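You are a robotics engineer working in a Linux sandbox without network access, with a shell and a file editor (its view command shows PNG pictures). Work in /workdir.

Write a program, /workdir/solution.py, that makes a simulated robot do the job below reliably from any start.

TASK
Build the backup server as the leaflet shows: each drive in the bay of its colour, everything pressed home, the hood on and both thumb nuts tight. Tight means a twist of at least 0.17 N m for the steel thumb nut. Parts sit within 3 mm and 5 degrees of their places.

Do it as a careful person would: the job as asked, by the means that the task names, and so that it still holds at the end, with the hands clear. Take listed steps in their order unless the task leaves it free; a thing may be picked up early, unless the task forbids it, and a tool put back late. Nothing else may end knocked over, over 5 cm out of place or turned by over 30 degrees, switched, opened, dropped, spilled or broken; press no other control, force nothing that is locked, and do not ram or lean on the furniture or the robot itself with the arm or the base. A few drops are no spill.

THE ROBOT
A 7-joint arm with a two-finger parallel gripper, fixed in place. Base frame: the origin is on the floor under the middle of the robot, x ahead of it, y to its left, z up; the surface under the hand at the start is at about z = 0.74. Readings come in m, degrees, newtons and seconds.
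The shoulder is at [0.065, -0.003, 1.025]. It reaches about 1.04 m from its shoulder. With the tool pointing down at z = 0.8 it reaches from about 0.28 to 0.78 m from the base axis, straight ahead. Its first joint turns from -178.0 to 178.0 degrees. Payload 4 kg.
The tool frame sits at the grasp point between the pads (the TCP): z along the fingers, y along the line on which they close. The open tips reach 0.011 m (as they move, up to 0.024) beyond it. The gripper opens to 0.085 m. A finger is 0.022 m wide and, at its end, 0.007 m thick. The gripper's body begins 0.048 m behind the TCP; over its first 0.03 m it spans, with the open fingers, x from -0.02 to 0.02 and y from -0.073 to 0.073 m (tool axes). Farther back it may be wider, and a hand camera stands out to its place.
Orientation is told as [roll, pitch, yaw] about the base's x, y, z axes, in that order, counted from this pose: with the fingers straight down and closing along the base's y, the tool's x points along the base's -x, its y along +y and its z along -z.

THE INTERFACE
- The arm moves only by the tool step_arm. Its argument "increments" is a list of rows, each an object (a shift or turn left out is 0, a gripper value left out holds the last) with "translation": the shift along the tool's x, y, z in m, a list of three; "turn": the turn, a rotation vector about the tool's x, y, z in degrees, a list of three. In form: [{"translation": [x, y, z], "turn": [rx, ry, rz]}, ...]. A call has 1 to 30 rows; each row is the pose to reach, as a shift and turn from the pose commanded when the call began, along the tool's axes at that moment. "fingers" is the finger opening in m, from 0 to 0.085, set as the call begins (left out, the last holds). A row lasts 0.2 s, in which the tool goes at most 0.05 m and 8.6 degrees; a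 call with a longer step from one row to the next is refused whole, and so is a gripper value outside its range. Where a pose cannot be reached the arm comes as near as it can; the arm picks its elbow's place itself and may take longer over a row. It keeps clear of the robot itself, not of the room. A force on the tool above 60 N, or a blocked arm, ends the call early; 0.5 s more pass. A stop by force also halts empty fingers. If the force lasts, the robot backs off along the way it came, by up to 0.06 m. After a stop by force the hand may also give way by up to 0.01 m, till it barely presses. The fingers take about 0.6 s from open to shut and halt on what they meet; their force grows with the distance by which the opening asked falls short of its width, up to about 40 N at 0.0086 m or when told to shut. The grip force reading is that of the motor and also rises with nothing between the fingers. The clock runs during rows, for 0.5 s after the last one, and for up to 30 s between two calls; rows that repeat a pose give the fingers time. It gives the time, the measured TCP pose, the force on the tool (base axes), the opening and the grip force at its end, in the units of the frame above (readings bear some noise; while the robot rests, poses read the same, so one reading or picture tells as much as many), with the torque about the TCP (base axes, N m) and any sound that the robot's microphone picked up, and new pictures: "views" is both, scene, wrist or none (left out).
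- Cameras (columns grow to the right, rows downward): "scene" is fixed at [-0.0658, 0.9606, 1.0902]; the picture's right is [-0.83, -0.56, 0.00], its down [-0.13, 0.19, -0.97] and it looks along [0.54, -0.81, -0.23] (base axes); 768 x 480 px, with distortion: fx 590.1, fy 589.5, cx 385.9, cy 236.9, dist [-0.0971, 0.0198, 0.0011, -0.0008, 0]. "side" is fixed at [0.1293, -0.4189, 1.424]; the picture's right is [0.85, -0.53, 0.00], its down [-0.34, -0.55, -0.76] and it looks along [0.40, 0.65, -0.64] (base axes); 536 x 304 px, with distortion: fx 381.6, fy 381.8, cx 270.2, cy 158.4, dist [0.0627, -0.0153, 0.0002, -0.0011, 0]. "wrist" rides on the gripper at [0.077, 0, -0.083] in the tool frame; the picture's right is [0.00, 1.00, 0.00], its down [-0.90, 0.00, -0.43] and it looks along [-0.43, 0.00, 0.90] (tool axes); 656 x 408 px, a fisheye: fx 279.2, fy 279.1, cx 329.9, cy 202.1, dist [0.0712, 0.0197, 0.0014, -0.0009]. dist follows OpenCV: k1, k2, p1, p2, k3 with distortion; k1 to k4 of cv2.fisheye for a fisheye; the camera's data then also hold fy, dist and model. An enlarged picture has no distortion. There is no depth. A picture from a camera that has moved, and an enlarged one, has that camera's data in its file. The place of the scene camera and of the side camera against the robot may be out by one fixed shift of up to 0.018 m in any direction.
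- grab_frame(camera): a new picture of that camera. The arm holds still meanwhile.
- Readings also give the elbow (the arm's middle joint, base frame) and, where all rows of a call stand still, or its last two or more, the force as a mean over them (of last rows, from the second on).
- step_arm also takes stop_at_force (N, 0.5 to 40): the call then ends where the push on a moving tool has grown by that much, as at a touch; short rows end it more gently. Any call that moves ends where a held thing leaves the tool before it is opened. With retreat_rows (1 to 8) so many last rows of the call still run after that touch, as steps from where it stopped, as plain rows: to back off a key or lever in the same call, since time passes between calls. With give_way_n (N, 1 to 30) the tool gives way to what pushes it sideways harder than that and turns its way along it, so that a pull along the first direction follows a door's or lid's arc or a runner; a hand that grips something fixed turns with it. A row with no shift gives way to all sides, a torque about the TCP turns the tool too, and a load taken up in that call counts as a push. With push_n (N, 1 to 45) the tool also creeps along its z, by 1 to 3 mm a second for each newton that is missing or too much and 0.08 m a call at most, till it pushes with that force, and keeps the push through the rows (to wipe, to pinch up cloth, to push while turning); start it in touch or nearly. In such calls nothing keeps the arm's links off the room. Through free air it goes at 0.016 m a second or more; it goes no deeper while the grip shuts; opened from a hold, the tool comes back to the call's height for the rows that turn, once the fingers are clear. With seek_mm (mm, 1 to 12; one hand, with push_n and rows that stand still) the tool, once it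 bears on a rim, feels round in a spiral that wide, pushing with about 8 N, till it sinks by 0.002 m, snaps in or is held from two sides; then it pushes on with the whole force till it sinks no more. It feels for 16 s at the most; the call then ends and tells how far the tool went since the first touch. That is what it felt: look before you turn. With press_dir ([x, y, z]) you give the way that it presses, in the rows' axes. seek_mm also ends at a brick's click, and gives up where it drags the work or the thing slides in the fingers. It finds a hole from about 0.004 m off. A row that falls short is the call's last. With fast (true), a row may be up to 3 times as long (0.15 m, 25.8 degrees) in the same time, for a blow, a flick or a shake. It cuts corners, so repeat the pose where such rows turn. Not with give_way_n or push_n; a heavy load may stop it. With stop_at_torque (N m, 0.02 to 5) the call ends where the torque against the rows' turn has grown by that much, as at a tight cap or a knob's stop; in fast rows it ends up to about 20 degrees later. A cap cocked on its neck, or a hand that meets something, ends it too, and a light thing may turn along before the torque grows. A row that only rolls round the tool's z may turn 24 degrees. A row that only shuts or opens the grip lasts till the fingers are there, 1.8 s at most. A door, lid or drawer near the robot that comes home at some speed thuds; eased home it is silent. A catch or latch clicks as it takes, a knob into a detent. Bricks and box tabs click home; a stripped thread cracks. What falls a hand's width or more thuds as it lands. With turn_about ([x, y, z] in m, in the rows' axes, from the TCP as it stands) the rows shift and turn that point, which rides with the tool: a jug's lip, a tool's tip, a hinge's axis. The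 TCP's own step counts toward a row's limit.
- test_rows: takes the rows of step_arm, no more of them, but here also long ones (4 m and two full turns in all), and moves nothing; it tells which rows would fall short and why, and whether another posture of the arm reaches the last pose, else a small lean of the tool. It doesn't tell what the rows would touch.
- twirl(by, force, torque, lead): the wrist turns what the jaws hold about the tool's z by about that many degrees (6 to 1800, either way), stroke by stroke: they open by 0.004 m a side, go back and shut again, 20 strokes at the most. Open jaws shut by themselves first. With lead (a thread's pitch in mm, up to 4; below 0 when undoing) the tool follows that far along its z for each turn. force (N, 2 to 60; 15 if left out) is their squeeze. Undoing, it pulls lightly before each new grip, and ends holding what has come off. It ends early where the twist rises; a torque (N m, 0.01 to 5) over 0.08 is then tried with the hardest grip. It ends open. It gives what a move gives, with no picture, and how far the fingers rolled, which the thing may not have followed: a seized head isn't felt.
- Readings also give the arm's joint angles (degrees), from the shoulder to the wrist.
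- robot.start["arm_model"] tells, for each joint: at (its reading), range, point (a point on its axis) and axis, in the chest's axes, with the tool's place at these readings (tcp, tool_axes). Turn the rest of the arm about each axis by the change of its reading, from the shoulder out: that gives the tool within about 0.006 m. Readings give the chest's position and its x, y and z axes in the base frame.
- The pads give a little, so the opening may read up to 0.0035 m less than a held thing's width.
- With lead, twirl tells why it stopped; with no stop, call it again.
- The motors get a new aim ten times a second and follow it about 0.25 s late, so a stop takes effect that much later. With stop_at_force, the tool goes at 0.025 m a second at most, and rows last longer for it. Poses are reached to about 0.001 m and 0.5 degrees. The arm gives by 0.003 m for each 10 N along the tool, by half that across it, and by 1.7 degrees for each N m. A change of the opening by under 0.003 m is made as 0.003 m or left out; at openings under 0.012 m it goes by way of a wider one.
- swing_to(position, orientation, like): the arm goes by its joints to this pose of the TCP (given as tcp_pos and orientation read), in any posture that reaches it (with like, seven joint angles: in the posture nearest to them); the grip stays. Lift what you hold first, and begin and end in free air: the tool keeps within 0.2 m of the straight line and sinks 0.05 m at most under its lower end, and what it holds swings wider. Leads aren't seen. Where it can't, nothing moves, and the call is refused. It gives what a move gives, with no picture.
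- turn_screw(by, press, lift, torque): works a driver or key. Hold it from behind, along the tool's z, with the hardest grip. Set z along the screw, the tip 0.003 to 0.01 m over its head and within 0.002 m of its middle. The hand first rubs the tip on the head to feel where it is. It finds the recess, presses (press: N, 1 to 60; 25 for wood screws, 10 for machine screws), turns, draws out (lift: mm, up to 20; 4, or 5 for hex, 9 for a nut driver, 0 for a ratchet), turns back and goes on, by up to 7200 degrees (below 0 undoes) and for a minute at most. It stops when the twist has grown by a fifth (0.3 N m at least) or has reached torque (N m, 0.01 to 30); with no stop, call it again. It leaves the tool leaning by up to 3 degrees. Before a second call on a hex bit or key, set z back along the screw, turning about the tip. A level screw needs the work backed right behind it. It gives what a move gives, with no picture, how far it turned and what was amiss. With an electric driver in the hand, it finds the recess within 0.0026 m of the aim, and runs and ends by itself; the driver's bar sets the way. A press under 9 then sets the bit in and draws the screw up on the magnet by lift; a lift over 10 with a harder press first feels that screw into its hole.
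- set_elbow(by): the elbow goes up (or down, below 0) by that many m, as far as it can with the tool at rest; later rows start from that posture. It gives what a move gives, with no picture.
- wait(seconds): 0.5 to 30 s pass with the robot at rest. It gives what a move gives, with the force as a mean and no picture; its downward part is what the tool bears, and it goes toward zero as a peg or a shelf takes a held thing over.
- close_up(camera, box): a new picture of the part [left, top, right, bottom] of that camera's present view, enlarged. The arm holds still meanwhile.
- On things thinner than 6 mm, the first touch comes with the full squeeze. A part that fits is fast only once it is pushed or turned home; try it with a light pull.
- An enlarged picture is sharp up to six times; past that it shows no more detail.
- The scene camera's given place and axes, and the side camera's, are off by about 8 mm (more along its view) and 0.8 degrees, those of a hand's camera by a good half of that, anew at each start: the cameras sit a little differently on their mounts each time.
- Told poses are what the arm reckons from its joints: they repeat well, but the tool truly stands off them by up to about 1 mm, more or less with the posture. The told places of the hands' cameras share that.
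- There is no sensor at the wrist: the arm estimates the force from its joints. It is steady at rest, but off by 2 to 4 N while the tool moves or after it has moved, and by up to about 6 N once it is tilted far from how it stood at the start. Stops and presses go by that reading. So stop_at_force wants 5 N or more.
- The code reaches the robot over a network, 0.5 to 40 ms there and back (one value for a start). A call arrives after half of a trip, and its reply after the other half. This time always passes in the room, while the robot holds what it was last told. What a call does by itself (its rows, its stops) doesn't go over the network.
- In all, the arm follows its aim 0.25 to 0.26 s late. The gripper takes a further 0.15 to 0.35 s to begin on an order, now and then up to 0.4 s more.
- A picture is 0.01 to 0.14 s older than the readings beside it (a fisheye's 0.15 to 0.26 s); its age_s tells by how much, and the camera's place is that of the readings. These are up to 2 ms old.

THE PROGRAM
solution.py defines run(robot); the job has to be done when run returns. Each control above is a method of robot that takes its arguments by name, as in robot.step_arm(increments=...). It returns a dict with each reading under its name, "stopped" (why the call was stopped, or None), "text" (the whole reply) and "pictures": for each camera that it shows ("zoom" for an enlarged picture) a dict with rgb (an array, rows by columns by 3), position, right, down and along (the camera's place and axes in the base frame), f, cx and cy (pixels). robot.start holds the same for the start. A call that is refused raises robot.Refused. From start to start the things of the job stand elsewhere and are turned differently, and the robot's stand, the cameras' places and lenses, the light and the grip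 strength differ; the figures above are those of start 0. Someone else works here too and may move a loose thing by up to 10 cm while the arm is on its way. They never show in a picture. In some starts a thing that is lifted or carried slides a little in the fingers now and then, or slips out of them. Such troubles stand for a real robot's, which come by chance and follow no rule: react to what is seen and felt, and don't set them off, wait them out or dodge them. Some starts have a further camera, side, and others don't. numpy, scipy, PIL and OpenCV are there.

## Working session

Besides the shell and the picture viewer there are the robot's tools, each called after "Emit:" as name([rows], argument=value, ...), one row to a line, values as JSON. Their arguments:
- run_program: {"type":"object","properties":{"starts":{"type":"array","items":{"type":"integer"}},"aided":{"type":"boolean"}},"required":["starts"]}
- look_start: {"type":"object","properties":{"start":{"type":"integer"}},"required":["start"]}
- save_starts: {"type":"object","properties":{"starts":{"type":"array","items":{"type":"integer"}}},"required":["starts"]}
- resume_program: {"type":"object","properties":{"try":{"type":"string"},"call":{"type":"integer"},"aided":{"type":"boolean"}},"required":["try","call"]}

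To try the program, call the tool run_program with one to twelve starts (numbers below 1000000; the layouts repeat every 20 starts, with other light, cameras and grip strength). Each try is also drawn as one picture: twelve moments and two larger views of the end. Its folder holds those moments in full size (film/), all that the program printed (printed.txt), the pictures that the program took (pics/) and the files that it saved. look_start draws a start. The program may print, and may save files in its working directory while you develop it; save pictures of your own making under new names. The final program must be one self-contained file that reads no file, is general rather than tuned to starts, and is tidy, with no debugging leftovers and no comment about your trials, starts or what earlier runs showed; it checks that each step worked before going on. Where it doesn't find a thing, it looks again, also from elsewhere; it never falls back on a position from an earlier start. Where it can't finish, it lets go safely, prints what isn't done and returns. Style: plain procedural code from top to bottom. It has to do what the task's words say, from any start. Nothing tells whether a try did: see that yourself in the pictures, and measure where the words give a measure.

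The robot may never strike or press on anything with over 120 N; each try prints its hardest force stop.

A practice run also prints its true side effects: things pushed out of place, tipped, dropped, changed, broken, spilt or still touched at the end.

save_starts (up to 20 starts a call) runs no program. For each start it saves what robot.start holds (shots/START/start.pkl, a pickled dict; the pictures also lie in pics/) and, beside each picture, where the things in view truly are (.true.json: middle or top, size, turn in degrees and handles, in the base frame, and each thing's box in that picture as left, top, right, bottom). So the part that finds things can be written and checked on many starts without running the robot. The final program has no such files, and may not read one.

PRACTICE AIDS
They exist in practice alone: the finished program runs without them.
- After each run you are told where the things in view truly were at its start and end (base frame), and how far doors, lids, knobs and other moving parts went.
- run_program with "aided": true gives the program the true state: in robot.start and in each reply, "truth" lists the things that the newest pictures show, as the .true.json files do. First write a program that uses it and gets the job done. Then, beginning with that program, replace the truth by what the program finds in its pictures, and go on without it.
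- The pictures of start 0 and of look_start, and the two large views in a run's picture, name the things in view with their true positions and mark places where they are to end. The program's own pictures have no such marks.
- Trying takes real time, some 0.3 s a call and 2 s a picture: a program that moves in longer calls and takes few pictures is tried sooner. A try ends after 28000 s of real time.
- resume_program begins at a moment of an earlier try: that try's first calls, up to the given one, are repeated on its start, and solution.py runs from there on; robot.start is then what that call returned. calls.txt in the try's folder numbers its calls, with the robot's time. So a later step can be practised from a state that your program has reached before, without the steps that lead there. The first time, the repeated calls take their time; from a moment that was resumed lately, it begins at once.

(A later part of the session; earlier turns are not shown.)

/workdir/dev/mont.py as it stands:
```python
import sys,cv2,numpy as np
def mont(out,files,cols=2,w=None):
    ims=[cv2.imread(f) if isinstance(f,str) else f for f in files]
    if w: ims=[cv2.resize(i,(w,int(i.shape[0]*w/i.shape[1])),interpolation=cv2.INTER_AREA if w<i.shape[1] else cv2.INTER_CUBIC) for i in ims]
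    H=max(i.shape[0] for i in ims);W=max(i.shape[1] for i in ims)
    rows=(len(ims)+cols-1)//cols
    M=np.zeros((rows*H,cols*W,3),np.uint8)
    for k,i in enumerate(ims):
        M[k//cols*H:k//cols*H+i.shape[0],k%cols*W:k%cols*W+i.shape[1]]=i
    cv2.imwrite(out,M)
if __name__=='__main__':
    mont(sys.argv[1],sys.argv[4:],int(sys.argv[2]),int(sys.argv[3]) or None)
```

```bash
cd /workdir && cat src/e_parts.py src/f_find.py src/y_shim.py dev/off.py
```

```text
# ---------------------------------------------------------------- finding the parts

def ring(radius, height, count=12):
    angles = np.arange(count) * 2 * np.pi / count
    return np.column_stack([radius * np.cos(angles), radius * np.sin(angles), np.full(count, height)])


def nut_edges():
    """A twelve-sided head with a hole, on a collar that the head covers from above."""
    sides = ring(1, 0) @ turn(UP * 15).T
    edges = []
    for radius, height, face, sag in ((12, 7.5, UP, 0), (12, -3.5, -UP, 0), (6.7, -7.5, -UP, 1.3)):
        edges += outline(ring(radius, height), [(face, unit(side - sag * UP)) for side in sides])
    for height, face in ((7.5, UP), (-7.5, -UP)):
        edges += outline(ring(3.2, height, 8), [(face, face)] * 8)
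    return edges


def model_of(kind):
    """A part's edges, and spots on it that bear its colour."""
    size = np.array(KINDS[kind]['size'], float)
    edges = box_edges(np.zeros(3), size)
    spots = np.array(box_edges(np.zeros(3), np.maximum(size - 4, 0.5)))[:, :2].mean(1)
    if kind == 'nut':
        edges, spots = nut_edges(), ring(7.5, 7.5) * MM
    elif kind == 'stick':
        edges = box_edges(UP * 6, size - UP * 12 - 0.5) + box_edges(UP * -16, np.array([4.5, 12, 12]))
        spots = np.array(box_edges(UP * 6, size - UP * 12 - 4))[:, :2].mean(1)
    elif kind == 'sink':
        fins = np.linspace(-19.4, 19.4, 9)
        edges = [edge for edge in edges if edge[0][2] + edge[1][2] < 0.031 and abs(edge[0][1]) > 0.0199]
        for y, side in itertools.product(fins, (-1, 1)):
            edges += edge_pieces((-20, y + 0.6 * side, 16), (20, y + 0.6 * side, 16), UP, UP, 21)
            edges += edge_pieces((20 * side, y - 0.7, 16), (20 * side, y + 0.7, 16), UP, UP)
        spots = np.array([(x, y, 16) for x in (-18, 0, 18) for y in fins]) * MM
    elif kind == 'fan holder':
        edges = rim_edges(0, 0, 70, 30, 5, 12) + rim_edges(0, 0, 64, 24, 5, 12)
        spots = np.array(rim_edges(0, 0, 67, 27, 5, 8))[:, :2].mean(1)
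    return np.array(edges), spots


def board_colour(views):
    grid = np.stack(np.meshgrid(np.linspace(-0.15, 0.15, 20), np.linspace(-0.4, 0.4, 50), [0]), -1).reshape(1, -1, 3)
    colours = []
    for view in views:
        pixels = project(view, carry(world['board'], grid))
        colours += list(sample(view['rgb'], pixels)[sample(open_sight(view), pixels) > 0.99])
    return np.median(colours, axis=0)


def likeness(view, colour):
    """From 0 to 1, how much each pixel is of that colour and of no other."""
    def shares():
        ratio = np.log((cv2.GaussianBlur(view['rgb'].astype(np.float32), (0, 0), 0.8) + 4) / (world['board_colour'] + 4))
        shade = np.dstack([ratio[..., 0] - ratio[..., 1], ratio[..., 2] - ratio[..., 1], 0.25 * ratio.mean(2)]).astype(np.float32)
        gaps = np.array([((shade - np.float32([r, b, 0.25 * light])) ** 2).sum(2) for _, r, b, light in SHADES])
        weights = np.exp((gaps.min(0) - gaps) / 0.02)
        return (255 * weights / weights.sum(0)).astype(np.uint8)

    def make():
        chosen = cached(view, 'shares', shares)[[name == colour for name, *_ in SHADES]]
        return chosen.sum(0, dtype=np.float32) / 255 * open_sight(view)
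    return cached(view, colour, make)


def colour_scores(views, frames, spots, colour, cover):
    """For each of many poses, the share of the part's spots at which the views show its colour."""
    total, number = np.zeros((2, len(frames)))
    for view in views:
        shown = spots[~hidden(eye_of(view)[:3, 3], carry(frames[0], spots), cover)]
        if len(shown):
            pixels = project(view, shown @ frames[:, :3, :3].transpose(0, 2, 1) + frames[:, None, :3, 3])
            total += sample(likeness(view, colour), pixels).sum(1)
            number += sample(open_sight(view), pixels).sum(1)
    return total / (number + 0.2 * len(spots))


def showing(views, point):
    """The views that have the point in them."""
    return [view for view in views if sample(open_sight(view), project(view, point)[None, None])[0, 0] > 0.5]


def known_boxes(without=()):
    """What may cover a part from sight."""
    return base_boxes() + holder_boxes() + loose_boxes(without, opaque=True)


def on_board(point, border=0.0):
    return (np.abs(carry(inverse(world['board']), point)[..., :2]) < np.multiply(BOARD_SIZE[:2], MM / 2) + border).all(-1)


def ground_under(point):
    """Height of the table, the board or the server at that place."""
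    on_server = (np.abs(carry(inverse(world['base']), point)[..., :2]) < (0.074, 0.119)).all(-1)
    server = HOOD_SEAT + HOOD_BODY[0][2] + HOOD_BODY[1][2] / 2 if world['parts']['hood']['home'] else FLOOR
    return world['board'][2, 3] + (server * on_server - BOARD_SIZE[2] * ~on_board(point)) * MM


def blobs(views, colour, height, width, cover, count):
    """Places at that height over the board where the views agree on a patch of the colour.

    With no colour, on a patch that is unlike its surroundings. What known things cover does not count."""
    cell, shape = 0.002, (290, 560)
    corner = world['board'] @ pose((-0.29, -0.52, height))
    coarse = np.stack(np.meshgrid(np.arange(0.5, shape[0], 2), np.arange(0.5, shape[1], 2), [0]), -1).reshape(-1, 3) * cell
    total, number = np.zeros((2, shape[1], shape[0]), np.float32)
    for view in views:
        eye = eye_of(view)[:3, 3]
        covered = np.concatenate([hidden(eye, eye + 1.6 * (carry(corner, rows) - eye), cover) for rows in np.array_split(coarse, 20)])
        free = cv2.erode(cv2.resize(1 - covered.reshape(shape[1] // 2, -1).astype(np.float32), shape), np.ones((3, 3)))
        free *= top_view(view, open_sight(view), corner, shape, cell)
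        if colour:
            patch = top_view(view, cv2.blur(likeness(view, colour), (3, 3)), corner, shape, cell)
        else:
            laid_out = top_view(view, np.log(cv2.blur(view['rgb'].astype(np.float32), (3, 3)) + 8), corner, shape, cell)
            contrasts = [np.abs(laid_out - np.roll(laid_out, int(side * width / cell), axis)).max(2) for side in (-1.2, 1.2) for axis in (0, 1)]
            patch = np.clip(np.min(contrasts, axis=0) / 0.25, 0, 1)
        total += np.sqrt(np.maximum(patch, 0)) * free
        number += free
    evidence = cv2.GaussianBlur((total / (number + 0.5)) ** 3, (0, 0), width / cell / 3)
    evidence = evidence - cv2.GaussianBlur(evidence, (0, 0), width / cell / 1.5)
    if not colour:
        evidence[:, -55:] = evidence[:40] = evidence[-60:] = 0
    rows, columns = np.nonzero((evidence == cv2.dilate(evidence, np.ones((9, 9)))) & (evidence > 0.1 * evidence.max()))
    best = np.argsort(-evidence[rows, columns])[:count]
    return [carry(corner, (columns[k] * cell, rows[k] * cell, 0)) for k in best]


def symmetries(kind):
    """The turns that leave a part's outline as it is."""
    if kind == 'nut':
        return turn(np.outer(np.arange(0, 360, 30), UP))
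    return turn([(0, 0, 0), (0, 0, 180), (180, 0, 0), (0, 180, 0)][:2 if kind in ('stick', 'sink', 'hood') else 4])


def nearest_twin(kind, frame, other):
    """The pose with the same outline as `frame` that is turned least from the other."""
    twins = frame[:3, :3] @ symmetries(kind)
    return pose(frame[:3, 3], twins[np.argmax((twins * other[:3, :3]).sum((1, 2)))])


def best_distinct(kind, frames, scores, count):
    chosen, left = [], frames[np.argsort(-scores)[:8000]]
    while len(left) and len(chosen) < count:
        chosen.append(left[0])
        alike = np.einsum('sij,nij->ns', left[0][:3, :3] @ symmetries(kind), left[:, :3, :3]).max(1) > 2.85
        left = left[~alike | (np.linalg.norm(left[:, :3, 3] - left[0][:3, 3], axis=1) > 4 * MM)]
    return np.array(chosen)


def guesses(kind, place, span, upright):
    """Poses to try near a place: standing on the ground, or else lying and leaning in any way."""
    chance = np.random.default_rng(1)
    count = 6000 if upright else 50000
    frames = np.tile(np.eye(4), (count, 1, 1))
    axes = turn(np.outer(chance.uniform(0, 360, count), UP))
    lift = np.zeros(count)
    if not upright:
        faces = turn([(0, 0, 0), (90, 0, 0), (-90, 0, 0), (0, 90, 0), (0, -90, 0), (180, 0, 0)])
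        leaning = chance.random(count) < 0.6
        axes = turn(chance.normal(size=(count, 3)) * np.outer(leaning, [1, 1, 0]) * (45 if kind == 'nut' else 25)) @ axes @ faces[chance.integers(0, 6, count)]
        lift = leaning * chance.exponential(0.0015 if kind == 'nut' else 0.01, count)
    frames[:, :3, :3] = axes
    frames[:, :3, 3] = place + chance.normal(size=(count, 3)) * span
    rests = standing_height(kind) if upright else np.abs(axes[:, 2]) @ size_of(kind) / 2
    if kind == 'nut':
        rests = np.max(-axes[:, 2] @ np.concatenate([ring(12, 7.5), ring(12, -3.5), ring(6.7, -7.5)]).T, axis=1) * MM
    frames[:, 2, 3] = ground_under(frames[:, :3, 3]) + rests + lift + chance.normal(size=count) * MM
    return frames


def match(views, kind, colour, frames, leeway, cover, count=2, blurs=(2 * MM, MM)):
    """The poses that the search reaches from the best few of these frames, with their scores, the best first."""
    edges, spots = model_of(kind)
    chance = np.random.default_rng(2)

    def coloured(trial):
        return 0.4 * colour_scores(views, trial, spots, colour, cover) if colour else 0

    def rate(trial, blur):
        scores = []
        for some in np.array_split(trial, len(trial) // 2000 + 1):
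            total, number = sum(np.array(edge_scores(view, some, edges, blur)) for view in views)
            scores.append(coloured(some) + total / np.sqrt((number + 3) * (number.mean() + 3)))
        return np.concatenate(scores)
    if len(frames) > count:
        frames = best_distinct(kind, frames, rate(frames, blurs[0]), len(frames) // 150)
        for stride, blur in zip((1, 0.8, 0.6, 0.4), np.repeat(blurs[:2], 2)):
            steps = many_poses(np.vstack([np.zeros(6), chance.normal(size=(29, 6))]) * leeway * stride)
            trial = frames[:, None] @ steps
            scores = rate(trial.reshape(-1, 4, 4), blur).reshape(len(frames), -1)
            frames = trial[np.arange(len(frames)), scores.argmax(1)]
        frames = best_distinct(kind, frames, scores.max(1), count)
    return sorted((search(views, edges, start, leeway, cover, blurs, coloured, 200) for start in frames), key=lambda fit: -fit[1])


def hunt(views, kind, colour, without=()):
    """Where a part may stand upright in views of the whole board: poses with their scores, the best first."""
    size, cover = size_of(kind), known_boxes(without)
    found = []
    for place in blobs(views, colour, standing_height(kind) + size[2] / 2, max(size[:2]), cover, 8):
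        near = showing(views, place)
        if len(near) >= 2 and (kind != 'fan holder' or on_board(place, -0.02)):
            found.append(match(near, kind, colour, guesses(kind, place, 0.003 + max(size[:2]) / 8, True), leeways(2, 1, 0.5, 4), cover)[0])
    found.sort(key=lambda fit: -fit[1])
    return [fit for k, fit in enumerate(found) if all(apart(fit[0], other)[0] > 0.012 for other, _ in found[:k])]


def taken(name, frames):
    """Which of these poses belong to another part of the same kind."""
    kind = world['parts'][name]['kind']
    places = [part['pose'][:3, 3] for other, part in world['parts'].items() if other != name and part['kind'] == kind and part['pose'] is not None]
    return (np.linalg.norm(frames[:, None, :3, 3] - np.reshape(places, (-1, 3)), axis=2) < 0.018).any(1)


def closest_fit(views, name, frames, leeway, count=1, lying=False):
    """The best fit that close views give from these frames: its pose and, from 0 to 1, how sure it is."""
    part, cover = world['parts'][name], known_boxes([name])
    kind, colour = part['kind'], part['colour']
    edges, spots = model_of(kind)
    if len(frames) > 1:
        frames = frames[~taken(name, frames)]
    fits = []
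    for frame, _ in match(views, kind, None if lying and colour == 'steel' else colour, frames, leeway, cover, count, (1.5 * MM, 0.8 * MM, 0.4 * MM)):
        frame, share = fit_edges(views, edges, frame, leeway, cover)
        painted = colour == 'steel' or colour_scores(views, frame[None], spots, colour, cover)[0] > 0.25
        fits.append((frame, painted * (share + 1.5 * balance(views, frame, edges, cover)) / 2))
    return max(fits, key=lambda fit: fit[1])


def balance(views, frame, edges, cover):
    """How well a model's edges show, giving those along each of its three axes nearly the same say."""
    sums = np.zeros((3, 2))
    for view in views:
        shown = edges[in_sight(view, frame, edges, cover)]
        along = np.abs(shown[:, 1] - shown[:, 0]).argmax(1)
        for axis in set(along):
            sums[axis] += np.ravel(edge_scores(view, frame[None], shown[along == axis], 0.4 * MM))
    say = np.minimum(sums[:, 1], 4)
    return say @ (sums[:, 0] / (sums[:, 1] + 1e-6)) / max(say.sum(), 6)


def recognise(views, name, place):
    """The pose of a part that stands, leans or lies near a place, and how sure it is."""
    kind = world['parts'][name]['kind']
    span = 0.003 + max(size_of(kind)) / 12
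    upright, sureness = closest_fit(views, name, guesses(kind, place, 2 * span, True), leeways(2, 1.2, 0.3, 5), 3)
    fits = [(upright, sureness + (0.04 if kind == 'nut' else 0.1))]
    if kind == 'nut' or sureness < SURE:
        fits.append(closest_fit(views, name, upright[None], leeways(2.5, 2.5, 7, 6)))
    if max(fit[1] for fit in fits) < SURE:
        fits.append(closest_fit(views, name, guesses(kind, place, span, False), leeways(2, 2, 7, 7), 5, lying=True))
    frame, sureness = max(fits, key=lambda fit: fit[1])
    sunk = ground_under(frame[:3, 3]) + standing_height(kind) - frame[2, 3]
    return (shifted(levelled(frame), UP * sunk) if frame is upright and abs(sunk) < 2.5 * MM else frame), sureness


# ---------------------------------------------------------------- keeping track of the parts

def remember(name, frame):
    """Stores a part's pose, and the holder that it stands in if it hasn't been handled yet."""
    part = world['parts'][name]
    kind = part['kind']
    part['pose'] = nearest_twin(kind, frame, world['base'] if part['pose'] is None else part['pose'])
    if 'holder' in KINDS[kind] and kind != 'fan' and not part['handled'] and angle(part['pose'][:3, 2], UP) < 2:
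        note_stand(kind, part['pose'])


def note_stand(kind, frame):
    world['stands'] = [stand for stand in world['stands'] if apart(stand[1], frame)[0] > 0.015] + [(kind, frame)]


def take_stock():
    """Surveys the board, from new sides each time, and finds the parts that stand on it. Returns the views."""
    world['surveys'] += 1
    views = []
    for k, y in enumerate(np.linspace(0.43, -0.43, 7 + world['surveys'] // 3 % 3)):
        slant = 0.1 + 0.17 * (-1) ** (k + world['surveys'] + 1), -0.3 * y
        views += look(carry(world['board'], (-0.03, y, 0)), 0.27, slant, 0.42, 180)
    world['board_colour'] = board_colour(views)
    loose = [name for kind in ('drive', 'stick', 'hood', 'memory', 'filter', 'sink', 'fan', 'nut')
             for name, part in world['parts'].items() if part['kind'] == kind and not part['home']]
    for name in loose:
        world['parts'][name]['pose'] = None
    for name in loose:
        part = world['parts'][name]
        fits = [fit for fit in hunt(views, part['kind'], part['colour']) if fit[1] > 0.6 and not taken(name, fit[0][None])[0]]
        if fits:
            remember(name, fits[0][0])
    if all(kind != 'fan' for kind, _ in world['stands']):
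        for frame, score in hunt(views, 'fan holder', 'wood', ['fan'])[:1]:
            if score > 0.6:
                note_stand('fan', shifted(frame, UP * (standing_height('fan') - standing_height('fan holder'))))
    return views


def look_round(name, frame, radius):
    """Two close views of a part, from the sides on which least is in the way."""
    points = carry(frame, model_of(world['parts'][name]['kind'])[0][:, 0])
    slants = ring(0.36, 1, 8)
    merit = np.array([np.mean(~hidden(frame[:3, 3] + 0.26 * slant, points, known_boxes([name]))) for slant in slants])
    first = np.argmax(merit - 0.1 * slants[:, 0])
    second = np.argmax(merit + np.linalg.norm(slants - slants[first], axis=1))
    return [view for k in (first, second) for view in look(frame[:3, 3], radius, slants[k, :2], 0.25)]


def inspect(name, frame):
    """Looks closely at a place and stores the part's pose if it is there."""
    kind = world['parts'][name]['kind']
    views = look_round(name, frame, 0.04 + max(size_of(kind)) / 2)
    if len(views) < 2:
        return False
    found, sureness = recognise(views, name, frame[:3, 3])
    if sureness > DOUBTFUL:
        remember(name, found)
    return sureness > DOUBTFUL


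def locate(name):
    """Finds a part in close views: where it was last seen, else wherever new surveys show something like it."""
    part = world['parts'][name]
    if part['pose'] is not None and inspect(name, part['pose']):
        return True
    for _ in range(3):
        views = take_stock()
        leads = [] if part['pose'] is None else [part['pose']]
        size, colour = size_of(part['kind']), None if part['colour'] == 'steel' else part['colour']
        leads += [pose(place) for place in blobs(views, colour, min(size) / 2, np.median(size), known_boxes([name]), 4)]
        for frame in leads:
            if inspect(name, frame):
                return True
    part['pose'] = None
    return False


# ---- development shim
import builtins, pickle, time, traceback, sys
_log = open('log.txt', 'a')
_t0 = time.time()
DEV = dict(calls=0, truth={}, views=[], last=None)
np.set_printoptions(suppress=True, linewidth=250, precision=1)
def log(*a):
    builtins.print('[%d %.0fs]' % (DEV['calls'], time.time() - _t0), *a, file=_log, flush=True)
def print(*a):
    log('PRINT', *a); builtins.print(*a)
_KNOWN = ('clock','tcp_pos','orientation','contact_force','torque','grip_width','gripper_force','joint angles','elbow','chest','joints allow','mean force','stopped','stops so')
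def _f(T):
    if T is None: return 'None'
    t, y = tilt_and_yaw(T[:3, :3] if T[2, 2] > -.3 else T[:3, :3] @ TOOL_DOWN); return '%s y%.1f t%s' % (T[:3, 3] * 1000, y, t[:2])
class Spy:
    def __init__(self, robot):
        self._r = robot; self.Refused = robot.Refused; self.start = robot.start
        DEV['truth0'] = robot.start.get('truth')
    def __getattr__(self, name):
        f = getattr(self._r, name)
        def call(**kw):
            r = f(**kw); DEV['calls'] += 1
            if r.get('truth') is not None and (r.get('pictures') or name == 'close_up'): DEV['last'] = r['truth']
            if 'tcp_pos' in r and name != 'close_up':
                o = ' '.join('%s=%s' % (k[:7], round(float(v), 4) if k != 'increments' else len(v)) for k, v in kw.items() if k not in ('like', 'position', 'orientation', 'press_dir', 'views'))
                log('  ', name[:5], o, 't%.0f' % r['clock'], np.array(r['tcp_pos']) * 1000, r['orientation'], 'F', r['contact_force'], 'w%.1f' % (r['grip_width'] * 1000), 'J', np.round(r['joint angles']).astype(int).tolist(),
                    (r['stopped'] or '')[:70], [l[:160] for l in r['text'].split('\n') if l and not l.startswith(_KNOWN)] or '')
            return r
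        return call
_snapshot = snapshot
def _state():
    return pickle.loads(pickle.dumps({k: x for k, x in world.items() if k not in ('robot', 'reading', 'lens')}))
def snapshot(*a, **k):
    v = _snapshot(*a, **k)
    v['call'] = DEV['calls']; v['truth'] = DEV['last']
    fr = sys._getframe(1); tag = []
    while fr and len(tag) < 4:
        tag.append(fr.f_code.co_name); fr = fr.f_back
    DEV['views'].append(dict({k: x for k, x in v.items() if k != 'rgb'}, tag=tag, args=a, state=_state()))
    log('   PIC', len(DEV['views']) - 1, tag[:3])
    return v
_NAMES = {'fan': 'cooling fan', 'filter': 'dust filter', 'hood': 'clear server hood', 'memory': 'memory module', 'sink': 'heat sink', 'stick': 'boot stick', 'nut': 'steel thumb nut'}
def _true(name, T):
    if T is None or not DEV['last']: return ''
    k = 'base' if name == 'base' else world['parts'][name]['kind']
    ts = [t for t in DEV['last'] if t['name'] == _NAMES.get(k, 'server base' if k == 'base' else name.replace(' ', ' disk '))]
    if not ts: return 'TRUE unseen'
    p = carry(T, (0, 0, {'hood': -.0705, 'base': .075}.get(k, 0)))
    t = min(ts, key=lambda t: np.linalg.norm(p - t['centre']))
    return 'ERR %s dyaw %.1f tilt %.0f/%s' % ((p - t['centre']) * 1000, (tilt_and_yaw(T[:3, :3])[1] - t['yaw']) % 180 - 90, angle(T[:3, 2], UP), t['tilt'])
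def _wrap(fn, show):
    g = globals()[fn]
    def w(*a, **k):
        t = time.process_time(); r = g(*a, **k)
        log(fn.upper(), show(a, r), '(%.0fs)' % (time.process_time() - t) if time.process_time() - t > 3 else ''); return r
    globals()[fn] = w
_wrap('recognise', lambda a, r: '%s %.2f %s %s' % (a[1], r[1], _f(r[0]), _true(a[1], r[0])))
_wrap('closest_fit', lambda a, r: ' . %s n%d %.2f %s' % (a[1], len(a[2]), r[1], _true(a[1], r[0])))
_wrap('settle', lambda a, r: ' . %.2f moved %.1f mm %.1f deg' % (r[1], apart(a[2], r[0])[0] * 1000, apart(a[2], r[0])[1]))
_wrap('measure_in_hand', lambda a, r: '%s was: %s now: %s' % (a[1], _true(a[1], a[0]['tool'] @ a[2]), None if r is None else _true(a[1], a[0]['tool'] @ r)))
_wrap('follow_base', lambda a, r: '%s %s' % (_f(r), _true('base', r)))
_wrap('in_seat', lambda a, r: '%s %s %s' % (a[0], r and round(r * 1000, 1), _true(a[0], seat_of(a[0]))))
_wrap('take_stock', lambda a, r: ' '.join('%s:%s' % (n[:6], None if p['pose'] is None else (p['pose'][:2, 3] * 1000).astype(int)) for n, p in world['parts'].items() if not p['home']) + ' stands %d' % len(world['stands']))
_wrap('find_base', lambda a, r: '%s %s %s' % (r, _f(world['base']), world['mount_error'] * [1e3, 1e3, 1e3, 1, 1, 1]))
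_wrap('pick_up', lambda a, r: '%s %s' % (a[0], 'FAILED' if r is None else 'ok'))
_wrap('lose', lambda a, r: '%s LOST' % a[0])
_wrap('tighten', lambda a, r: '%s %s' % (a[0], r))
_wrap('press_on_top', lambda a, r: a[0])
_wrap('insert', lambda a, r: '%s latched %s %s' % (a[0], world['parts'][a[0]]['latched'], (world['parts'][a[0]]['pose'] - seat_of(a[0]))[:3, 3] * 1000))
_plan_move = plan_move
def plan_move(name, frame, detours=2):
    t = time.process_time(); r = _plan_move(name, frame, detours)
    if detours == 2: log('PLAN', name, r and ('cost %.1f' % r[0][0], _f(frame @ r[0][1]), 'w %.0f open %.0f' % (r[0][2] * 1e3, r[1] * 1e3), 'twist %.0f' % np.linalg.norm(turn_vector(r[2])), _f(r[3])), '%.0fs' % (time.process_time() - t))
    return r
_install = install
def install(name):
    log('=== INSTALL', name); DEV.setdefault('marks', {})[name] = (DEV['calls'], _state())
    r = _install(name); log('=== DONE' if r else '=== FAILED', name)
    _save(); return r
def _save(): pickle.dump(dict(views=DEV['views'], truth0=DEV['truth0'], marks=DEV.get('marks')), open('views.pkl', 'wb'))
_run = run
def run(robot):
    try:
        _run(Spy(robot))
    except Exception:
        log(traceback.format_exc()); raise
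    finally:
        _save()
    log('END')
import glob,pickle,json,cv2,numpy as np,time,sys,os
for f in sorted(glob.glob('/workdir/src/[a-m]_*.py')): exec(compile(open(f).read(),f,'exec'))
sys.path.insert(0,'/workdir/dev')
from mont import mont
def load(run,rgb=True):
    d=pickle.load(open(run+'/views.pkl','rb')); V=d['views']
    fs=sorted(glob.glob(run+'/pics/*zoom.png'),key=lambda f:int(os.path.basename(f).split('_')[0]))
    fs=fs[-len(V):] if len(fs)>len(V) else fs
    for v,f in zip(V,fs):
        v['file']=f
        if rgb: v['rgb']=cv2.imread(f)[:,:,::-1].copy()
    world.clear()
    world.update(mount=d.get('mount'),mount_error=np.zeros(6),base=None,board=None,stands=[],surveys=0,snaps=0,shoulder=np.array([.06,0,1.025]),links=[.4208,.3143,.3095],reach=0.717,opening=.085,
        reading={'grip_width':.085},parts={name: dict(kind=kind, colour=colour, pose=None, home=False,handled=False,latched=False) for name, kind, colour in STEPS})
    return V
def pic(v):
    if 'rgb' not in v: v['rgb']=cv2.imread(v['file'])[:,:,::-1].copy()
    return v
def restore(v):
    world.update(pickle.loads(pickle.dumps(v['state']))); world['tool']=v['tool']; world['reading']={'grip_width':v['opening']}
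def truths(V):
    T={}
    for v in V:
        for t in v['truth'] or []: T[(t['name'],tuple(t.get('centre',())))]=t
    return list(T.values())
def draw(v,frame,edges,cover=(),col=(0,255,255),im=None,sc=1,all=False):
    if im is None: im=cv2.resize(np.clip(v['rgb'][:,:,::-1]*1.5,0,255).astype(np.uint8),None,fx=sc,fy=sc,interpolation=cv2.INTER_CUBIC)
    e=edges if all else edges[in_sight(v,frame,edges,cover)]
    for a,b in project(v,carry(frame,e[:,:2])):
        cv2.line(im,tuple(((a+.5)*sc*16-8).astype(int)),tuple(((b+.5)*sc*16-8).astype(int)),col,1,cv2.LINE_AA,4)
    return im
def fmt(T):
    t,y=tilt_and_yaw(T[:3,:3]); return '%s yaw %.1f tilt %s'%(np.round(T[:3,3]*1000,1),y,np.round(t[:2],1))
NAMES={'cooling fan':'fan','dust filter':'filter','clear server hood':'hood','memory module':'memory','heat sink':'sink','boot stick':'stick','steel thumb nut':'nut'}
def kind_of(t): return 'drive' if 'disk drive' in t['name'] else NAMES.get(t['name'])
def tpose(t):
    k=kind_of(t); c=np.array(t['centre'],float)
    if k=='hood': c[2]+=0.0705
    return pose(c,turn(UP*(t['yaw']+90)))
```

```bash
cd /workdir && grep -E "=== |PLAN|RECOGNISE|CLOSEST_FIT|SETTLE|MEASURE_IN_HAND|FOLLOW_BASE|IN_SEAT|INSERT|PICK_UP|LOSE|PRESS_ON_TOP|TIGHTEN|TAKE_STOCK|FIND_BASE" runs/018_start0/log.txt | cut -c1-220 | head -90
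```

```text
[16 28s] FIND_BASE True [510.  229.6 748.7] y-0.2 t[-0.1  0.1] [ 2.2 -0.4  4.1 -0.8 -0.5  0.2] 
[30 104s] TAKE_STOCK far me:[384 450] near m:[333 450] boot s:[ 399 -105] heat s:[416 536] fan:[381 218] filter:[399 -34] blue d:[545 -44] green :[544  49] yellow:[544 -91] orange:[ 544 -138] red dr:[544   1] hood:[529 5
[30 104s] === INSTALL far memory
[34 126s] CLOSEST_FIT  . far memory n6000 0.83 ERR [ 0.5 -0.3 -0.3] dyaw 0.1 tilt 1/0 
[34 126s] RECOGNISE far memory 0.93 [385.5 449.7 763.7] y-179.9 t[0. 0.] ERR [ 0.5 -0.3  0.7] dyaw 0.1 tilt 0/0 
[34 127s] PLAN far memory ('cost 0.1', '[385.5 449.7 789.1] y-89.9 t[0. 0.]', 'w 4 open 9', 'twist 0', 'None') 0s
[38 134s] SETTLE  . 0.99 moved 0.7 mm 0.4 deg 
[42 139s] PICK_UP far memory ok 
[45 151s] SETTLE  . 0.86 moved 0.7 mm 0.4 deg 
[45 151s] SETTLE  . 0.94 moved 3.4 mm 8.8 deg 
[45 151s] MEASURE_IN_HAND far memory was: ERR [0.2 0.4 0.2] dyaw -0.3 tilt 0/0 now: ERR [0.9 6.6 2.9] dyaw -0.6 tilt 8/0 
[45 151s] FOLLOW_BASE [509.9 229.9 748.4] y-0.2 t[-0.1  0.1] ERR [0.  0.  0.4] dyaw -0.2 tilt 0/0 
[47 154s] SETTLE  . 0.72 moved 0.8 mm 0.2 deg 
[47 154s] SETTLE  . 0.86 moved 3.8 mm 11.6 deg 
[47 154s] MEASURE_IN_HAND far memory was: ERR [0.4 7.2 2.5] dyaw -0.2 tilt 0/9 now: ERR [ 0.5 14.5  1. ] dyaw 0.1 tilt 12/9 
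[47 155s] FOLLOW_BASE [510.  230.5 748.2] y-0.2 t[-0.  0.] ERR [-0.   0.5  0.2] dyaw -0.2 tilt 0/0 
[49 158s] SETTLE  . 0.68 moved 0.3 mm 0.6 deg 
[49 158s] SETTLE  . 0.90 moved 12.0 mm 7.6 deg 
[49 158s] MEASURE_IN_HAND far memory was: ERR [ 1.1 13.8 -2.4] dyaw 0.0 tilt 0/21 now: ERR [ 0.8 27.7  4.5] dyaw -0.1 tilt 7/21 
[49 158s] FOLLOW_BASE [509.7 230.2 748. ] y-0.3 t[-0.   0.1] ERR [-0.2  0.3  0. ] dyaw -0.3 tilt 0/0 
[56 212s] INSERT far memory latched False [ 1.1 -7.6  7. ] 
[60 217s] FOLLOW_BASE [510.2 229.3 748.6] y-0.2 t[-0.1  0. ] ERR [ 0.2 -0.6  0.6] dyaw -0.2 tilt 0/0 
[60 218s] CLOSEST_FIT  . far memory n1 0.40 ERR [-1.7 35.8  2.4] dyaw 0.4 tilt 3/15 
[60 218s] IN_SEAT far memory None ERR [ 1.3 33.4 -7.3] dyaw 0.8 tilt 0/15 
[64 225s] CLOSEST_FIT  . far memory n6000 0.48 ERR [-10.   33.   -7.6] dyaw -4.5 tilt 0/15 
[64 225s] CLOSEST_FIT  . far memory n1 0.48 ERR [-12.7  33.3  -9.1] dyaw 0.9 tilt 14/15 
[64 227s] CLOSEST_FIT  . far memory n50000 0.44 ERR [-11.9  20.6  -9.1] dyaw -5.1 tilt 16/15 
[64 227s] RECOGNISE far memory 0.58 [468.  281.  793.7] y174.5 t[0. 0.] ERR [-10.   33.   -7.3] dyaw -4.5 tilt 0/15 
[64 227s] PLAN far memory ('cost 0.1', '[468.  281.  819.1] y-95.5 t[0. 0.]', 'w 4 open 18', 'twist 0', 'None') 0s
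[68 235s] SETTLE  . 0.28 moved 3.7 mm 0.3 deg 
[68 235s] PICK_UP far memory FAILED 
[72 240s] FOLLOW_BASE [509.9 229.4 748.3] y-0.2 t[-0.1  0. ] ERR [-0.  -0.5  0.3] dyaw -0.2 tilt 0/0 
[72 240s] CLOSEST_FIT  . far memory n1 0.33 ERR [-0.6 35.3 -2.2] dyaw 1.0 tilt 3/15 
[72 240s] IN_SEAT far memory None ERR [ 1.1 33.5 -7.3] dyaw 0.8 tilt 0/15 
[76 247s] CLOSEST_FIT  . far memory n6000 0.46 ERR [-11.8  34.6  -6.7] dyaw -4.9 tilt 0/15 
[76 247s] CLOSEST_FIT  . far memory n1 0.52 ERR [ -9.1  33.4 -12.4] dyaw 0.5 tilt 2/15 
[76 249s] CLOSEST_FIT  . far memory n50000 0.54 ERR [-16.1  35.   -3.9] dyaw -4.7 tilt 173/15 
[76 249s] RECOGNISE far memory 0.56 [466.2 282.6 793.7] y-5.9 t[0. 0.] ERR [-11.8  34.6  -7.3] dyaw -4.9 tilt 0/15 
[76 249s] PLAN far memory ('cost 0.1', '[466.2 282.6 819.1] y-95.9 t[0. 0.]', 'w 4 open 18', 'twist 0', 'None') 0s
[80 257s] SETTLE  . 0.33 moved 4.9 mm 1.3 deg 
[80 257s] PICK_UP far memory FAILED 
[84 263s] CLOSEST_FIT  . far memory n6000 0.39 ERR [-9.  32.4 -9.8] dyaw -1.9 tilt 0/15 
[84 263s] CLOSEST_FIT  . far memory n1 0.43 ERR [-13.4  34.   -9.7] dyaw 0.8 tilt 11/15 
[84 265s] CLOSEST_FIT  . far memory n50000 0.59 ERR [-16.5  33.9  -4.6] dyaw -25.4 tilt 173/15 
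[84 265s] RECOGNISE far memory 0.59 [461.5 281.9 796.4] y178.8 t[1.7 6.9] ERR [-16.5  33.9  -4.6] dyaw -25.4 tilt 173/15 
[84 265s] PLAN far memory ('cost 0.3', '[464.5 281.1 821.6] y-91.2 t[1.7 6.9]', 'w 4 open 18', 'twist 0', 'None') 0s
[88 274s] SETTLE  . 0.63 moved 3.7 mm 2.1 deg 
[91 279s] PICK_UP far memory FAILED 
[95 285s] CLOSEST_FIT  . far memory n6000 0.71 ERR [ 1.2 -6.4 -8.5] dyaw 1.3 tilt 0/16 
[95 285s] CLOSEST_FIT  . far memory n1 0.76 ERR [ 1.5 -6.7 -8.8] dyaw 1.6 tilt 1/16 
[95 285s] RECOGNISE far memory 0.81 [479.2 240.6 793.7] y-0.7 t[0. 0.] ERR [ 1.2 -6.4 -7.3] dyaw 1.3 tilt 0/16 
[95 285s] PLAN far memory ('cost 0.1', '[479.2 240.6 819.1] y-90.7 t[0. 0.]', 'w 4 open 9', 'twist 0', 'None') 0s
[99 293s] SETTLE  . 0.87 moved 3.1 mm 1.8 deg 
[103 300s] PICK_UP far memory ok 
[106 305s] SETTLE  . 0.81 moved 2.9 mm 0.4 deg 
[106 305s] SETTLE  . 0.82 moved 14.8 mm 9.1 deg 
[106 305s] MEASURE_IN_HAND far memory was: ERR [-0.5 -9.2 -7.7] dyaw 0.5 tilt 0/16 now: ERR [-0.6 -6.6 -9.2] dyaw 0.4 tilt 0/16 
[106 306s] FOLLOW_BASE [510.1 229.8 748.4] y-0.3 t[0. 0.] ERR [ 0.1 -0.2  0.4] dyaw -0.3 tilt 0/0 
[112 324s] INSERT far memory latched False [-0.4 -3.8 -8.9] 
[116 329s] FOLLOW_BASE [509.8 229.6 748.4] y-0.2 t[-0.1  0. ] ERR [-0.2 -0.3  0.4] dyaw -0.2 tilt 0/0 
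[116 330s] CLOSEST_FIT  . far memory n1 0.60 ERR [-0.8 -0.2  4.4] dyaw 1.1 tilt 3/7 
[116 330s] IN_SEAT far memory 8.0 ERR [-0.  -2.3 -3.3] dyaw -0.2 tilt 0/7 
[123 349s] PRESS_ON_TOP far memory 
[127 356s] FOLLOW_BASE [509.7 229.6 748.6] y-0.2 t[-0.  0.] ERR [-0.3 -0.4  0.6] dyaw -0.2 tilt 0/0 
[127 356s] CLOSEST_FIT  . far memory n1 0.80 ERR [ 0.5 -0.3 -0.7] dyaw -0.2 tilt 0/3 
[127 356s] IN_SEAT far memory -1.3 ERR [-1.1 -0.3  0.7] dyaw -0.2 tilt 0/3 
[127 356s] === DONE far memory
[127 356s] === INSTALL near memory
[133 369s] CLOSEST_FIT  . near memory n6000 0.80 ERR [0.2 0.2 0.1] dyaw -0.3 tilt 0/0 
[133 369s] RECOGNISE near memory 0.90 [335.2 450.2 763.7] y-0.3 t[0. 0.] ERR [0.2 0.2 0.7] dyaw -0.3 tilt 0/0 
[133 369s] PLAN near memory ('cost 0.1', '[335.2 450.2 789.1] y-90.3 t[0. 0.]', 'w 4 open 18', 'twist 0', 'None') 0s
[137 378s] SETTLE  . 0.99 moved 0.2 mm 0.1 deg 
[141 384s] PICK_UP near memory ok 
[144 396s] SETTLE  . 0.41 moved 0.6 mm 0.4 deg 
[144 396s] SETTLE  . 0.53 moved 9.4 mm 0.5 deg 
[144 396s] MEASURE_IN_HAND near memory was: ERR [ 0.1 -0.2  0.7] dyaw -0.2 tilt 0/0 now: ERR [-0.2  1.4 10. ] dyaw 0.1 tilt 0/0 
[144 396s] FOLLOW_BASE [510.2 229.9 748.3] y-0.3 t[ 0. -0.] ERR [ 0.2 -0.1  0.3] dyaw -0.3 tilt 0/0 
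[146 399s] SETTLE  . 0.38 moved 1.1 mm 0.4 deg 
[146 399s] SETTLE  . 0.37 moved 2.8 mm 0.6 deg 
[146 399s] MEASURE_IN_HAND near memory was: ERR [ 0.1  1.4 10.4] dyaw 0.1 tilt 0/0 now: None 
[146 399s] FOLLOW_BASE [510.1 229.9 748.1] y-0.3 t[ 0. -0.] ERR [ 0.1 -0.1  0.1] dyaw -0.3 tilt 0/0 
[152 454s] INSERT near memory latched True [-1.1  1.4  8.5] 
[156 459s] FOLLOW_BASE [510.  229.3 748.2] y-0.1 t[-0.1 -0. ] ERR [-0.  -0.6  0.2] dyaw -0.1 tilt 0/0 
[156 459s] CLOSEST_FIT  . near memory n1 0.78 ERR [ 0.6 -0.7 -0.8] dyaw -0.2 tilt 2/1 
[156 459s] IN_SEAT near memory -1.0 ERR [ 0.1 -0.5  0.7] dyaw -0.1 tilt 0/1 
[156 459s] === DONE near memory
[156 459s] === INSTALL boot stick
[160 466s] CLOSEST_FIT  . boot stick n6000 0.70 ERR [ 0.2 -0.6 -0.4] dyaw -1.7 tilt 1/0 
[160 466s] CLOSEST_FIT  . boot stick n1 0.70 ERR [-0.  -0.5 -0.6] dyaw -1.1 tilt 1/0 
[160 466s] RECOGNISE boot stick 0.80 [ 400.2 -105.6  770.7] y-1.7 t[0. 0.] ERR [ 0.2 -0.6  0.7] dyaw -1.7 tilt 0/0 
```

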